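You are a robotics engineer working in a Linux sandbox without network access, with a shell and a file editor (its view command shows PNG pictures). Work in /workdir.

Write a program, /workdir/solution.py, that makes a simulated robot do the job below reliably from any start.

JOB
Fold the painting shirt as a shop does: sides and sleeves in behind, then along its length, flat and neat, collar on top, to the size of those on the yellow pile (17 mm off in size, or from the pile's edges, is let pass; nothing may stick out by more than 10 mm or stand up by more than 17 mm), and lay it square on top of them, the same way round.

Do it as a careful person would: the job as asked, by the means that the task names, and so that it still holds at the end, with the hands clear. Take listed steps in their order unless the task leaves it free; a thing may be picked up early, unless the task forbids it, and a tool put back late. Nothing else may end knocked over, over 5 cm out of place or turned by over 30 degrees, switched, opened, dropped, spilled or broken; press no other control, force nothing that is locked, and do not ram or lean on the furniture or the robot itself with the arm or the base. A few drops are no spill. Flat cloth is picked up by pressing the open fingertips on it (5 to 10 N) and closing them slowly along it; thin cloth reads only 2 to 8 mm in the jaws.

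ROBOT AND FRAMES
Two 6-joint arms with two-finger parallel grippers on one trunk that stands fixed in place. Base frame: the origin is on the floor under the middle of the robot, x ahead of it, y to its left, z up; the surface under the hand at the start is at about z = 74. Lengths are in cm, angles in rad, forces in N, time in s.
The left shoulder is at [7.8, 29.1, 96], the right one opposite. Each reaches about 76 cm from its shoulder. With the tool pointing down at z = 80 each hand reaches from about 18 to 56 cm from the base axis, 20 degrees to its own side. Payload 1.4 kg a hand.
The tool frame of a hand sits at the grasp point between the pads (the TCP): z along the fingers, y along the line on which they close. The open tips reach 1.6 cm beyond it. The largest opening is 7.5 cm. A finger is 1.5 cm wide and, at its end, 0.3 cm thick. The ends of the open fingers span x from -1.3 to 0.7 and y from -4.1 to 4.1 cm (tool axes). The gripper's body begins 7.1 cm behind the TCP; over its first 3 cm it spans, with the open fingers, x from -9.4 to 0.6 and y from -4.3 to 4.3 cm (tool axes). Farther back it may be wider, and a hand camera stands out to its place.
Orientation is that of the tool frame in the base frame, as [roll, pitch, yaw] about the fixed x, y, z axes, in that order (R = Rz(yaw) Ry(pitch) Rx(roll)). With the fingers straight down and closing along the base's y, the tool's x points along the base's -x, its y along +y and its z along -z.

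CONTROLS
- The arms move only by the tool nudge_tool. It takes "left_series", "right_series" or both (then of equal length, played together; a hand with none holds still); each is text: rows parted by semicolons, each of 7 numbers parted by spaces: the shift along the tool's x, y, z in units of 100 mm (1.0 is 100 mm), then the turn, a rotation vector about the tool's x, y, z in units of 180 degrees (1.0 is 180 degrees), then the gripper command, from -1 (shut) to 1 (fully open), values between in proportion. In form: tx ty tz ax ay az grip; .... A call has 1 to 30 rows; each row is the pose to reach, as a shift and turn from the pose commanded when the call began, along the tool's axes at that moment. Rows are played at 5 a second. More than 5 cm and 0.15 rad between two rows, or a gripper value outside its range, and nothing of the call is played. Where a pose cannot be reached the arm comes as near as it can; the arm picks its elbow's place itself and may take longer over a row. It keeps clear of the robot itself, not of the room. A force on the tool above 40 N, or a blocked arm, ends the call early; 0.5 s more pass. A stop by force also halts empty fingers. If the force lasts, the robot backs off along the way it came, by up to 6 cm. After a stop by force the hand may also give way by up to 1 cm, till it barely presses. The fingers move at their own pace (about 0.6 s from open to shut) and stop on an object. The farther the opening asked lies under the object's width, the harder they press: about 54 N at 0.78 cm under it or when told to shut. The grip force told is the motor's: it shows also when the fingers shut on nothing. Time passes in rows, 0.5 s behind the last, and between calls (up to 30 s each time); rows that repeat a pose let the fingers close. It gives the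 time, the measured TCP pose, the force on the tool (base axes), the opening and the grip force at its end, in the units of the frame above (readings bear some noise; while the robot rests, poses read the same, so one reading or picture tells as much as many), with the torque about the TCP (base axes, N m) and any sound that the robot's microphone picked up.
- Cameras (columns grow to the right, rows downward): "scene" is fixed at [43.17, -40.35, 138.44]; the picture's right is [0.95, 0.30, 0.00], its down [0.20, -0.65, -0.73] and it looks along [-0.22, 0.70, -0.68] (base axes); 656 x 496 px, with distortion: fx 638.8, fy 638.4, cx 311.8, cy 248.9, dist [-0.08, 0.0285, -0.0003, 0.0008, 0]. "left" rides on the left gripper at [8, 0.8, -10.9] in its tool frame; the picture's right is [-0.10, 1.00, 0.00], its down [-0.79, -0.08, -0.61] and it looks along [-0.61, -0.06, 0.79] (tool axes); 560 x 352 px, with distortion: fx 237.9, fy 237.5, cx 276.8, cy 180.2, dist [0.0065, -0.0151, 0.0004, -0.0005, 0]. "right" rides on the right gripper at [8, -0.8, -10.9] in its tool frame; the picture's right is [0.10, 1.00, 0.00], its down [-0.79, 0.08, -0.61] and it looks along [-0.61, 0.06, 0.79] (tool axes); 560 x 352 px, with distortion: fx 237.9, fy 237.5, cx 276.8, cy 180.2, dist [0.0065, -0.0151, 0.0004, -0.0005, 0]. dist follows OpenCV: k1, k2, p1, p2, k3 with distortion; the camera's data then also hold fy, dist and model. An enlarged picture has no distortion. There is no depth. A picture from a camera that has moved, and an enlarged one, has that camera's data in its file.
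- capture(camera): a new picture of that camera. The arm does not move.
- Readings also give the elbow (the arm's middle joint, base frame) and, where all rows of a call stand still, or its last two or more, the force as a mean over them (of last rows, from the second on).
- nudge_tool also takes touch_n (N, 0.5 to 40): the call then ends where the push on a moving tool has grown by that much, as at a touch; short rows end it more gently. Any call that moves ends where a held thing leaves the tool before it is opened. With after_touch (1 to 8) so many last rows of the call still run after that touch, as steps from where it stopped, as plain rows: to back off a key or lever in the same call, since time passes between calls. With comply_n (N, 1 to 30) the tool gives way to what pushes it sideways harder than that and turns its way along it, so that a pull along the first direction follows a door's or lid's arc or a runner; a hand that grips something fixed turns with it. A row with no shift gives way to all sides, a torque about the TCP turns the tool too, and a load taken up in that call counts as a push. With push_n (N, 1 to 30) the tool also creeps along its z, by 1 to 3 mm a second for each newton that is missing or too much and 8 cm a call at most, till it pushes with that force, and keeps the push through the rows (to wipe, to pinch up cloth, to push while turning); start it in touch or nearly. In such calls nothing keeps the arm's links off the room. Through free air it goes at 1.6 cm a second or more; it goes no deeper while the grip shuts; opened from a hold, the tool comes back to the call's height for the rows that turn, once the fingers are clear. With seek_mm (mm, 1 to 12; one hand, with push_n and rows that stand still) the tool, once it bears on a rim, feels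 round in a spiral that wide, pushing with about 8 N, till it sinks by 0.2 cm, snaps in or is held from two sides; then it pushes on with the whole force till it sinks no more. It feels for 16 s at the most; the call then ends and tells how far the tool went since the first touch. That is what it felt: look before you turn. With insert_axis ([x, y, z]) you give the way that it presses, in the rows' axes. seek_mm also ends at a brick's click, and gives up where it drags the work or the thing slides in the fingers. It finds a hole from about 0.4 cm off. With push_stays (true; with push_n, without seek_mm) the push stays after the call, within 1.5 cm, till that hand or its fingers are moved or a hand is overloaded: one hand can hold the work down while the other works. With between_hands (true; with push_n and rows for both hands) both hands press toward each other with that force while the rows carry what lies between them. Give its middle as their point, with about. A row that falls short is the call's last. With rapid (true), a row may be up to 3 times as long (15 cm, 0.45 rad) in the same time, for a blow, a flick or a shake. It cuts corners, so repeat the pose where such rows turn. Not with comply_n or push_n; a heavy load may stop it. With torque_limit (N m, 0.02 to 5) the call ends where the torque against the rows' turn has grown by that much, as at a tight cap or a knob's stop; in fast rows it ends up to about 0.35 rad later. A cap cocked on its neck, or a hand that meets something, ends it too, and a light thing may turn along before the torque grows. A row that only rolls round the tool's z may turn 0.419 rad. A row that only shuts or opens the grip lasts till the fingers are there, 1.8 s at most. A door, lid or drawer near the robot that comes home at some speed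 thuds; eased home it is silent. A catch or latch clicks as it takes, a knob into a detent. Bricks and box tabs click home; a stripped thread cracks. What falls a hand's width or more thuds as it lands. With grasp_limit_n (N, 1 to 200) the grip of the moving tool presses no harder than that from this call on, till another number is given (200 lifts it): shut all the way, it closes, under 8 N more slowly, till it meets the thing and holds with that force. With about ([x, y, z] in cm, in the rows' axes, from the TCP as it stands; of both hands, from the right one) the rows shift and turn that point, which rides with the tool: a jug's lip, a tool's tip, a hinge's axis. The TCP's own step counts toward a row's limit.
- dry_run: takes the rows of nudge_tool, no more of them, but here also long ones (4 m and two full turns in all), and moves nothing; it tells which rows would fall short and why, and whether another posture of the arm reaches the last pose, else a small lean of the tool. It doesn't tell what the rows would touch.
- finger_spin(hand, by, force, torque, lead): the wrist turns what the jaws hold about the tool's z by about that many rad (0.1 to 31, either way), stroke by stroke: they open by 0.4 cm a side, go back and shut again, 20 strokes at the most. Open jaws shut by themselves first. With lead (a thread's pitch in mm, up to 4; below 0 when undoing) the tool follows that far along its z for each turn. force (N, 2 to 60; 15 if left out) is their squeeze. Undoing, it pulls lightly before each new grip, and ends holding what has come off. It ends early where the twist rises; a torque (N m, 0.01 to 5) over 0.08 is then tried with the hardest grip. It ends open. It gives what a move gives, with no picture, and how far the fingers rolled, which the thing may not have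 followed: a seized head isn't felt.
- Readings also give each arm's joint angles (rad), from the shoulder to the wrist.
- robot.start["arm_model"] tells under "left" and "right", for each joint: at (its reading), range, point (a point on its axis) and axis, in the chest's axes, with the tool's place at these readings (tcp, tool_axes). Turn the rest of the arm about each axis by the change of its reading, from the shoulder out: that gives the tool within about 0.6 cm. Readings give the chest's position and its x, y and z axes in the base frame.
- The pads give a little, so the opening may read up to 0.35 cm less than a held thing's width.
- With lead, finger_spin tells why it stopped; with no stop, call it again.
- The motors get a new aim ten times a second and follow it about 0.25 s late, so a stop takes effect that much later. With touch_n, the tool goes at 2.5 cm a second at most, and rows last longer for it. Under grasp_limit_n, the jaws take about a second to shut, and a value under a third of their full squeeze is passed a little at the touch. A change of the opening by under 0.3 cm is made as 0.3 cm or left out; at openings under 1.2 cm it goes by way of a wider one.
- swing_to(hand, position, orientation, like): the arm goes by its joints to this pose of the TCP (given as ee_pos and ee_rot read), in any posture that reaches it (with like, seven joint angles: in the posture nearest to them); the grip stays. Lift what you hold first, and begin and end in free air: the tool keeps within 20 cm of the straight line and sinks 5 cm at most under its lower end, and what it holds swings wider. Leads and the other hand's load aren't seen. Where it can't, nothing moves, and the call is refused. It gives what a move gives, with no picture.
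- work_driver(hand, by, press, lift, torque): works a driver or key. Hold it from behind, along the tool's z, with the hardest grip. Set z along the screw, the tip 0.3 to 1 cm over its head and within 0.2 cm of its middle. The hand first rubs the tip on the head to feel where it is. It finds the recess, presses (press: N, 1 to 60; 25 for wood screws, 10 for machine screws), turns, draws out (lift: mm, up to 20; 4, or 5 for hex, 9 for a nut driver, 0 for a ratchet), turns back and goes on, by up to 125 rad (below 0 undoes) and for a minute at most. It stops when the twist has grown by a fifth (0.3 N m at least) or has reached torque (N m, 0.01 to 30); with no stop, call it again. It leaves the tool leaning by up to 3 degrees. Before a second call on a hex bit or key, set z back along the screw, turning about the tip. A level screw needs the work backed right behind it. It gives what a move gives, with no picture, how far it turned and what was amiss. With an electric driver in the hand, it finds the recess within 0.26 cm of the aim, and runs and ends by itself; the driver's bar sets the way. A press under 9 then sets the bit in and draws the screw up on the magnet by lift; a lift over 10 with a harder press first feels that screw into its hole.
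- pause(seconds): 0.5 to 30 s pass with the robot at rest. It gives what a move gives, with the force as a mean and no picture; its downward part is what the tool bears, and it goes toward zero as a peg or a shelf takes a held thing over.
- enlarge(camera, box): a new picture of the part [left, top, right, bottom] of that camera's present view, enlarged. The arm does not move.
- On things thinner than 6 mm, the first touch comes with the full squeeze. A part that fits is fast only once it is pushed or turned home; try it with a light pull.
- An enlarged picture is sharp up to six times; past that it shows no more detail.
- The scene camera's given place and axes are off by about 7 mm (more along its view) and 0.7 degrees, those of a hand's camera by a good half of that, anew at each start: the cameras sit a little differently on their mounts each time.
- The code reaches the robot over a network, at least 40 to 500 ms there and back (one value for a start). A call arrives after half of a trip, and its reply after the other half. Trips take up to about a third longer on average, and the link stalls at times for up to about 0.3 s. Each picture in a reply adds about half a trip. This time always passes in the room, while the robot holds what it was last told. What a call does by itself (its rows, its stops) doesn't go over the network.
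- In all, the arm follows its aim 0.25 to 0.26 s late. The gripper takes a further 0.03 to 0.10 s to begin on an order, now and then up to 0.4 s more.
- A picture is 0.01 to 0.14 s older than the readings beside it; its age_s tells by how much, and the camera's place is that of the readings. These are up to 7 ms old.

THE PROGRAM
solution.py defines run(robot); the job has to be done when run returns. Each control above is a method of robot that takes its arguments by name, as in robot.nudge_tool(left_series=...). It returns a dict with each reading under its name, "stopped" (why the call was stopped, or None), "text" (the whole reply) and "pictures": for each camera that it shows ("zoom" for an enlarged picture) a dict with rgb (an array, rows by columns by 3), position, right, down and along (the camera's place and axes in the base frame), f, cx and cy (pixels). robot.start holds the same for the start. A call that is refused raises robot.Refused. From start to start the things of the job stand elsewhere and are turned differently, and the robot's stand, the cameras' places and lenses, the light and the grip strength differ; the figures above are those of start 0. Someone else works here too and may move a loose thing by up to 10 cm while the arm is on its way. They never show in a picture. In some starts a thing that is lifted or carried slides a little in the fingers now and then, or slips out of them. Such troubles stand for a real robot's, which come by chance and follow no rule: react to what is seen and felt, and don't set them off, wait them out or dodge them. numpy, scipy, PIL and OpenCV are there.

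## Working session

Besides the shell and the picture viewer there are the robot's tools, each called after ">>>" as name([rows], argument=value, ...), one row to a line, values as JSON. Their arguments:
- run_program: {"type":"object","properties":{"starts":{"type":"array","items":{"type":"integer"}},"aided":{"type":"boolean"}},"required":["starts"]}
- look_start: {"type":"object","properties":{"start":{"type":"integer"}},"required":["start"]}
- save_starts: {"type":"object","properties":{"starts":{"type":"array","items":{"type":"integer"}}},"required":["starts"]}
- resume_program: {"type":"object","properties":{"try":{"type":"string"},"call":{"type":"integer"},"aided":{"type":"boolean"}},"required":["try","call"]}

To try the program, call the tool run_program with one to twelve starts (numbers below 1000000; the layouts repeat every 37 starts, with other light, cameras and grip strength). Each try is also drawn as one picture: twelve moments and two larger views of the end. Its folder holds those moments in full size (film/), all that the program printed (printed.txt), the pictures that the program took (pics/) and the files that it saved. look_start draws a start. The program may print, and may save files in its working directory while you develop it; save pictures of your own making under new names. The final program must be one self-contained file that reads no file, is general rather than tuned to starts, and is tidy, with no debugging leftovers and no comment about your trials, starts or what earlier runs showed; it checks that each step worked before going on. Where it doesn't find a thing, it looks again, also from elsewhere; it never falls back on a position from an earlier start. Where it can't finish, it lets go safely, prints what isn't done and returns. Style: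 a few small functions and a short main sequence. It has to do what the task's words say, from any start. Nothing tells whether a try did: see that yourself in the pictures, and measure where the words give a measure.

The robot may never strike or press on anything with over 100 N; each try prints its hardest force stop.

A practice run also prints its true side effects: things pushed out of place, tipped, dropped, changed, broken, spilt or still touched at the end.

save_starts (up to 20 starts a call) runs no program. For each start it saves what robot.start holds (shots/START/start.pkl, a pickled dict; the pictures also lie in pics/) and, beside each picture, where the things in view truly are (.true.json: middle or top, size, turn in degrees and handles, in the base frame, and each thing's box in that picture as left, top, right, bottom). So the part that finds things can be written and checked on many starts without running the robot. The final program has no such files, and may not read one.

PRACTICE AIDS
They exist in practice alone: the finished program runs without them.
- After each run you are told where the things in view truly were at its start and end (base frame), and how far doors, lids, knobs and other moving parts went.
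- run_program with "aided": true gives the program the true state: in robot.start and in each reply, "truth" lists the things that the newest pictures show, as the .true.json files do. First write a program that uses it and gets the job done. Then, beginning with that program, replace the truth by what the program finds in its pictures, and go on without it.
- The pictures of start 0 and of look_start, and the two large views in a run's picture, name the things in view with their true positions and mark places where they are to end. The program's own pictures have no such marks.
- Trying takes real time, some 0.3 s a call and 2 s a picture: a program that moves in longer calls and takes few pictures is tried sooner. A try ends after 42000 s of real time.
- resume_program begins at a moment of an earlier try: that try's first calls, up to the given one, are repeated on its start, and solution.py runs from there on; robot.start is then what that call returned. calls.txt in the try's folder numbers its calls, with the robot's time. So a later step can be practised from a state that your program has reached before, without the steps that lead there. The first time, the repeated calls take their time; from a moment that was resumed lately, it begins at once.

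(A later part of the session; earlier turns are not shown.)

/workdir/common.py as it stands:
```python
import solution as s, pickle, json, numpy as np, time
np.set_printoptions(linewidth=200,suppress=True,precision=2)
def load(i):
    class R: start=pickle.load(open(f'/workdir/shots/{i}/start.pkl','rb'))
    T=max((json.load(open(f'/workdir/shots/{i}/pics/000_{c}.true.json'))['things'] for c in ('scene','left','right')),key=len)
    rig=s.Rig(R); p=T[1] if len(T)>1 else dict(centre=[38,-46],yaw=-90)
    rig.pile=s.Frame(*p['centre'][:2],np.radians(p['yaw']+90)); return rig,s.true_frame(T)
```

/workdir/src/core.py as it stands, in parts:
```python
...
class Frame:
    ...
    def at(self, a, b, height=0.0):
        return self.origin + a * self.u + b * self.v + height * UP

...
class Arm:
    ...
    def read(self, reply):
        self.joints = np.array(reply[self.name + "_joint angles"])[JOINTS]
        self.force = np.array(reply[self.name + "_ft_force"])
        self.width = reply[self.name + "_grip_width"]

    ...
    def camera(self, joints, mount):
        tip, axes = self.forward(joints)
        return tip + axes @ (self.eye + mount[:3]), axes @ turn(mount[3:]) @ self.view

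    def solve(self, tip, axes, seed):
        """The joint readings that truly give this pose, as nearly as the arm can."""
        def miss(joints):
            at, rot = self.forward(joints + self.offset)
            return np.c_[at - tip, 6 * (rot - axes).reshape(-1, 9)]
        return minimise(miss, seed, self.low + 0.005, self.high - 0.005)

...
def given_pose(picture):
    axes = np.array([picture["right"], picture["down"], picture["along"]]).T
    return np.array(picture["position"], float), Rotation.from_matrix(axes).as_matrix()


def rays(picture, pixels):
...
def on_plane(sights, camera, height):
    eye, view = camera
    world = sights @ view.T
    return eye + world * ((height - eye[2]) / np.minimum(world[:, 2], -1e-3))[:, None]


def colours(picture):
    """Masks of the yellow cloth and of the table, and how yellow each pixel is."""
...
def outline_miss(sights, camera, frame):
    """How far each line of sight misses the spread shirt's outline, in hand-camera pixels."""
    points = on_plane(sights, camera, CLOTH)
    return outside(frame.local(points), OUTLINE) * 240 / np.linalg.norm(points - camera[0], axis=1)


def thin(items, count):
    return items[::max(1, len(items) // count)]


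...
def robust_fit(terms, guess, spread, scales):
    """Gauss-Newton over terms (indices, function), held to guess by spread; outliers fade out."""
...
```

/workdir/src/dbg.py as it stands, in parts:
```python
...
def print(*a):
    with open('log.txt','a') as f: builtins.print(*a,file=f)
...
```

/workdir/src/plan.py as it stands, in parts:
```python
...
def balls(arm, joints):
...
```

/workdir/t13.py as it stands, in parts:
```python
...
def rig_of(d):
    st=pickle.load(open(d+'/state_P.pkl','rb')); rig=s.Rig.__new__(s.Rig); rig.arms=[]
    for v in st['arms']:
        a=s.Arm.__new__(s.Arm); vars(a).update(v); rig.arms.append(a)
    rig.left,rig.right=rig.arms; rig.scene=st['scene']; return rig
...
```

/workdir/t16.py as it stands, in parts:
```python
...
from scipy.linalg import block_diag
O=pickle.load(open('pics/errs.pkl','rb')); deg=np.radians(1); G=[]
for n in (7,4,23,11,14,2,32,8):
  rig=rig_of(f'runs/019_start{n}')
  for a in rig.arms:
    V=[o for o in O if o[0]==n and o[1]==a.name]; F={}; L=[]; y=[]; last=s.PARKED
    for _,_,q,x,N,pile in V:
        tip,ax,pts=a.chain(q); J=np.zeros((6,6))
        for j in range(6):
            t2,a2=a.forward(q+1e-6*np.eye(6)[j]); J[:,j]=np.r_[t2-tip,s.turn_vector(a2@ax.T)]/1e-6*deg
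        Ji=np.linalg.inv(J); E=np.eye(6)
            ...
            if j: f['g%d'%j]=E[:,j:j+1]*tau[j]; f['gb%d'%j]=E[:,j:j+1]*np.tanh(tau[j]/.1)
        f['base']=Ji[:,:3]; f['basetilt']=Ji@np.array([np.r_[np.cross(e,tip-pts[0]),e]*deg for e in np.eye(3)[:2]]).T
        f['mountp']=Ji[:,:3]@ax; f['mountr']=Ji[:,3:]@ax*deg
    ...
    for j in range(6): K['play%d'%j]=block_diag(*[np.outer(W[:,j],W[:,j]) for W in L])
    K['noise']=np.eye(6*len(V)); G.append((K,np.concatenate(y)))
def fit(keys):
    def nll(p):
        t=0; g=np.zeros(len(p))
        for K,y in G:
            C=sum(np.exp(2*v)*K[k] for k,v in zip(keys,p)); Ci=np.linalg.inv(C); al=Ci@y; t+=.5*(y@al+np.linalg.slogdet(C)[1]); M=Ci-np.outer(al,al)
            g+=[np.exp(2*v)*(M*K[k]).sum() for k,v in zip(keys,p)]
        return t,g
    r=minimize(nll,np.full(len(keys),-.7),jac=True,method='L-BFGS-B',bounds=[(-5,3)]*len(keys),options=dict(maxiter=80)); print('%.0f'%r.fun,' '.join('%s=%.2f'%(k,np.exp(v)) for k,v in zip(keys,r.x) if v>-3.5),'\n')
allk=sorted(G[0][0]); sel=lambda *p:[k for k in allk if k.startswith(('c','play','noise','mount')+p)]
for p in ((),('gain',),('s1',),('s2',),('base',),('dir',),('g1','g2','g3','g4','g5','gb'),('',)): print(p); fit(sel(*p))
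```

View /workdir/pics/m.png

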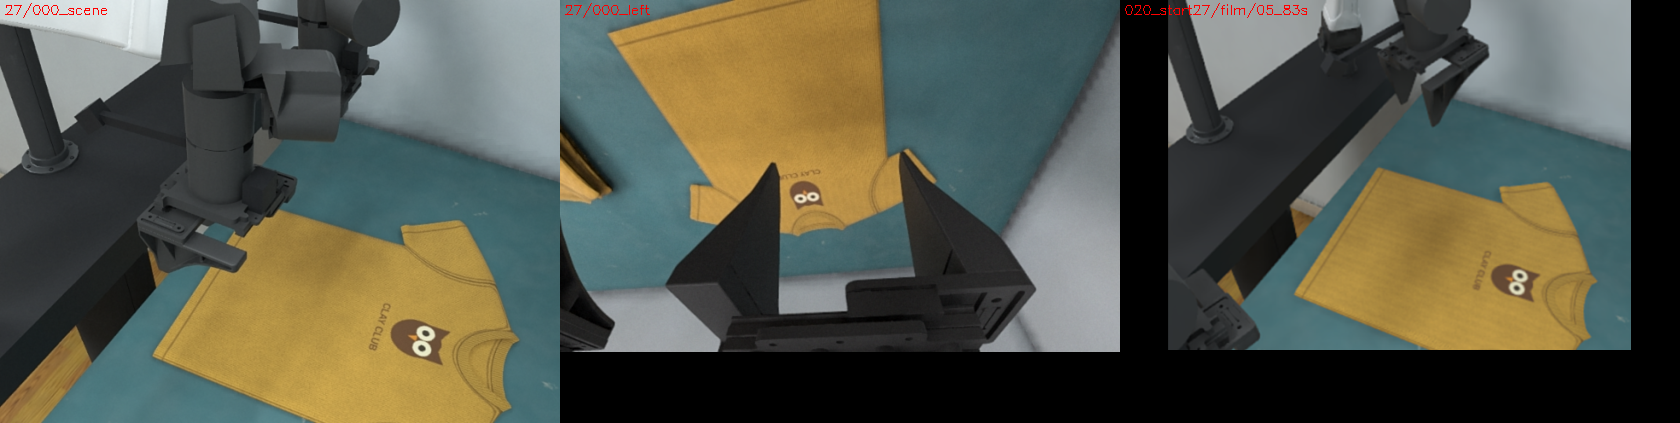

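```bash
cd /workdir && cat > t18.py <<'E'
from common import *
from scipy import ndimage as ndi
o=[]
for i in range(37):
    rig,S=load(i); P=[]
    for p in rig.robot.start['pictures'].values():
        t=ndi.binary_opening(s.colours(p)[1],iterations=4); r,c=np.nonzero(t); P.append(s.on_plane(s.rays(p,np.c_[c,r][::7]),s.given_pose(p),74))
    P=np.concatenate(P); m=(P[:,0]>20)&(P[:,0]<60); f=abs(P[:,1])<25
    o.append('%d: y %.0f (%.0f) x %.0f'%(i,np.percentile(P[m,1],99.95),np.percentile(P[m,1],99.95)-S.at(23,0)[1],np.percentile(P[f,0],99.9)))
print(' | '.join(o))
rig,S=load(27); a=rig.left
for q in (s.PARKED,[-0.46,0.25,1.96,1.07,1.1,0.02]): print((s.balls(a,np.array(q))[0,:,1]+s.RADII).max())
D=pickle.load(open('runs/020_start27/data.pkl','rb'))[0]; print(np.sort([(s.balls(a,d[1])[0,:,1]+s.RADII).max() for d in D if d[0]=='left'])[-6:])
E
python t18.py
```

```text
0: y 58 (48) x 86 | 1: y 54 (55) x 87 | 2: y 44 (47) x 87 | 3: y 42 (52) x 83 | 4: y 63 (48) x 94 | 5: y 43 (50) x 90 | 6: y 53 (48) x 86 | 7: y 64 (51) x 84 | 8: y 49 (48) x 86 | 9: y 53 (47) x 95 | 10: y 56 (53) x 82 | 11: y 65 (53) x 85 | 12: y 55 (50) x 87 | 13: y 52 (50) x 84 | 14: y 51 (51) x 93 | 15: y 50 (52) x 89 | 16: y 54 (52) x 86 | 17: y 47 (47) x 85 | 18: y 56 (45) x 89 | 19: y 53 (46) x 85 | 20: y 71 (57) x 132 | 21: y 60 (52) x 87 | 22: y 52 (51) x 89 | 23: y 54 (51) x 83 | 24: y 55 (49) x 85 | 25: y 54 (48) x 91 | 26: y 49 (47) x 86 | 27: y 54 (52) x 83 | 28: y 55 (50) x 90 | 29: y 53 (46) x 88 | 30: y 53 (56) x 87 | 31: y 54 (50) x 90 | 32: y 49 (48) x 91 | 33: y 48 (52) x 83 | 34: y 60 (49) x 79 | 35: y 52 (46) x 94 | 36: y 56 (48) x 95
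45.021103477764946
50.384384393753635
[42.68 44.77 47.09 47.13 47.66 48.83]
```

```bash
cd /workdir && cat > t15b.py <<'E'
from common import *
deg=np.radians(1); OUT=[]
for n in (0,6,9,13,20,23,27,31):
    D,tips,st=pickle.load(open(f'runs/020_start{n}/data.pkl','rb')); rig,S=load(n)
    for a in rig.arms:
        V=[d for d in D if d[0]==a.name]; off=np.array([0,1.3,-1.3,2.3,0,0])*deg
        def term(q,si,off,lim):
            s1=s.thin(si[abs(s.outline_miss(si,a.camera(q+off,a.mount),S))<lim],60); return lambda x:s.outline_miss(s1,a.camera(q+x,a.mount),S)
        off=s.robust_fit([(np.arange(6),term(d[1],d[4],off,30)) for d in V[::2]],off,np.ones(6)*3*deg,(20,10,5,3,2))
        for nm,q,last,aim,si in V:
            f=term(q,si,off,18); x=s.robust_fit([(np.arange(6),f)],off,np.ones(6)*3*deg,(10,5,3,2,1,1,1))
            m=f(x); J=np.array([f(x+e)-m for e in np.eye(6)*1e-6])/1e-6*deg; OUT.append((n,nm,q,x/deg,(J/(1+m*m))@J.T*.25,(last,aim)))
pickle.dump(OUT,open('pics/errs2.pkl','wb'))
E
OMP_NUM_THREADS=1 python t15b.py
python - <<'E'
t=open('/workdir/t16.py').read()
t=t.replace("errs.pkl","errs2.pkl").replace("(7,4,23,11,14,2,32,8)","(0,6,9,13,20,23,27,31)").replace("rig=rig_of(f'runs/019_start{n}')","rig=load(n)[0]").replace("for _,_,q,x,N,pile in V:","for _,_,q,x,N,(last,aim) in V:")
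t=t.replace("        f['base']=","""        for j in (3,4,5):
            f['lag%d'%j]=E[:,j:j+1]*(aim[j]-q[j])/.05
        f['base']=""")
t=t[:t.index("for p in ((),")]+"for p in (('base',),('base','dir'),('base','lag'),('base','dir','lag','g1','g2','g3','g4','g5','gb'),('',)): print(p); fit(sel(*p))\n"
open('/workdir/t16b.py','w').write(t)
E
OMP_NUM_THREADS=1 python t16b.py
```

```text
('base',)
5938 base=0.52 basetilt=0.87 c0=0.43 c1=1.20 c2=0.53 c3=2.63 c4=1.23 c5=1.86 mountp=0.33 mountr=0.25 noise=0.59 play0=0.18 play1=0.16 play2=0.17 play3=0.46 play4=0.45 play5=1.04 

('base', 'dir')
5290 base=0.52 basetilt=0.73 c0=0.42 c1=0.95 c2=0.42 c3=2.54 c4=1.24 c5=1.86 dir1=0.03 dir2=0.11 dir3=0.27 dir4=0.34 dir5=0.87 mountp=0.34 mountr=0.25 noise=0.60 play0=0.17 play1=0.16 play2=0.15 play3=0.36 play4=0.35 play5=0.56 

('base', 'lag')
4492 base=0.52 basetilt=0.62 c0=0.41 c1=0.85 c2=0.38 c3=2.48 c4=1.24 c5=1.88 lag3=0.82 lag4=0.88 lag5=1.14 mountp=0.36 mountr=0.25 noise=0.61 play0=0.17 play1=0.17 play2=0.15 play3=0.29 play4=0.17 play5=0.27 

('base', 'dir', 'lag', 'g1', 'g2', 'g3', 'g4', 'g5', 'gb')
4231 base=0.54 basetilt=0.72 c0=0.42 c1=0.39 c2=0.19 c3=2.29 c4=1.23 c5=1.86 dir0=0.09 dir2=0.06 dir3=0.10 dir4=0.24 dir5=0.19 g1=0.05 g2=0.05 g3=0.32 g4=0.54 g5=1.66 gb1=0.04 gb2=0.19 gb3=0.16 gb4=0.12 gb5=0.10 lag3=0.89 lag4=1.32 lag5=1.29 mountp=0.34 mountr=0.24 noise=0.60 play0=0.17 play1=0.11 play2=0.19 play3=0.25 play4=0.12 play5=0.20 

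('',)
4142 base=0.58 basetilt=0.74 c0=0.29 c1=0.04 c2=0.12 c3=2.11 c4=1.25 c5=1.88 dir0=0.04 dir3=0.10 dir4=0.24 dir5=0.17 g1=0.08 g3=0.43 g4=0.41 g5=1.40 gain0=0.04 gain1=0.03 gain2=0.09 gain3=0.06 gain4=0.21 gb1=0.05 gb2=0.12 gb3=0.16 gb4=0.10 gb5=0.05 lag3=0.89 lag4=1.32 lag5=1.30 len=0.15 mountp=0.33 mountr=0.24 noise=0.59 play0=0.16 play1=0.09 play2=0.19 play3=0.23 play4=0.12 play5=0.18 s1_0=0.29 s1_1=0.03 s1_2=0.34 s1_3=0.08 s1_5=0.03 s2_1=0.07 s2_2=0.15 s2_3=0.26 s2_5=0.04 
```

```bash
cd /workdir && python - <<'E'
t=open('/workdir/t16b.py').read()
t=t.replace("for j in (3,4,5):\n            f['lag","for j in range(6):\n            f['lag").replace("G.append((K,np.concatenate(y)))","G.append((K,np.concatenate(y))); FF.append({k:np.vstack(v) for k,v in F.items()})").replace("G=[]","G=[]; FF=[]")
t=t.replace("        f['base']=","""        for k,e in zip('xyz',np.eye(3)):
            for j in (3,4,5): f['h%s%d'%(k,j)]=E[:,j:j+1]*(np.cross(J[3:,j]/deg,ax@e)[2])
        f['base']=""")
t=t.replace("if v>-3.5),'\\n')","""if v>-3.5),'\\n'); M={}
    for (K,y),F in zip(G,FF):
        al=np.linalg.solve(sum(np.exp(2*v)*K[k] for k,v in zip(keys,r.x)),y)
        for k,v in zip(keys,r.x):
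            if k in F and v>-3: M.setdefault(k,[]).append(np.exp(2*v)*F[k].T@al)
    print(*['%s %s±%s'%(k,np.mean(v,0),np.std(v,0)) for k,v in M.items()],sep='; ')""")
t=t[:t.index("for p in (('base',)")]+"fit(sel('base','lag','g1','g2','g3','g4','g5')); fit(sel('base','lag','g1','g2','h'))\n"
open('/workdir/t16b.py','w').write(t)
E
OMP_NUM_THREADS=1 python t16b.py
```

```text
4341 base=0.54 basetilt=0.73 c0=0.42 c1=0.44 c2=0.41 c3=2.41 c4=1.25 c5=1.86 g1=0.05 g2=0.03 g3=0.45 g4=0.72 g5=2.10 lag0=1.68 lag1=0.28 lag2=0.67 lag3=0.89 lag4=0.96 lag5=1.14 mountp=0.34 mountr=0.25 noise=0.60 play0=0.17 play1=0.11 play2=0.17 play3=0.26 play4=0.16 play5=0.23 

base [ 0.33 -0.05 -0.06]±[0.76 0.23 0.3 ]; basetilt [-0.05 -0.95]±[0.22 0.28]; c0 [-0.16]±[0.38]; c1 [0.33]±[0.18]; c2 [0.05]±[0.31]; c3 [0.63]±[2.31]; c4 [-0.01]±[1.25]; c5 [0.26]±[1.83]; g3 [-0.39]±[0.16]; g4 [-0.56]±[0.36]; g5 [1.15]±[1.29]; lag0 [1.35]±[0.65]; lag1 [-0.06]±[0.16]; lag2 [0.23]±[0.54]; lag3 [0.74]±[0.49]; lag4 [0.76]±[0.58]; lag5 [0.96]±[0.61]; mountp [ 0.11  0.02 -0.18]±[0.34 0.26 0.34]; mountr [-0.18  0.02  0.01]±[0.16 0.24 0.03]
4330 base=0.54 basetilt=0.74 c0=0.42 c1=0.46 c2=0.41 c3=2.42 c4=1.25 c5=1.86 g1=0.05 hx3=0.04 hx5=0.24 hy4=0.09 hy5=0.20 hz3=0.89 hz4=0.50 hz5=0.50 lag0=1.64 lag1=0.27 lag2=0.68 lag3=0.90 lag4=0.96 lag5=1.15 mountp=0.34 mountr=0.25 noise=0.60 play0=0.17 play1=0.10 play2=0.18 play3=0.26 play4=0.16 play5=0.22 

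base [ 0.33 -0.05 -0.06]±[0.76 0.23 0.3 ]; basetilt [-0.05 -0.97]±[0.22 0.29]; c0 [-0.17]±[0.38]; c1 [0.36]±[0.19]; c2 [0.08]±[0.32]; c3 [0.69]±[2.32]; c4 [0.]±[1.24]; c5 [0.24]±[1.83]; hx5 [0.11]±[0.15]; hy4 [0.01]±[0.05]; hy5 [-0.06]±[0.13]; hz3 [-0.77]±[0.31]; hz4 [-0.39]±[0.24]; hz5 [0.]±[0.]; lag0 [1.31]±[0.64]; lag1 [-0.05]±[0.16]; lag2 [0.24]±[0.56]; lag3 [0.74]±[0.49]; lag4 [0.76]±[0.57]; lag5 [0.97]±[0.61]; mountp [ 0.09  0.02 -0.17]±[0.33 0.25 0.34]; mountr [-0.17 -0.04  0.01]±[0.17 0.24 0.03]
```

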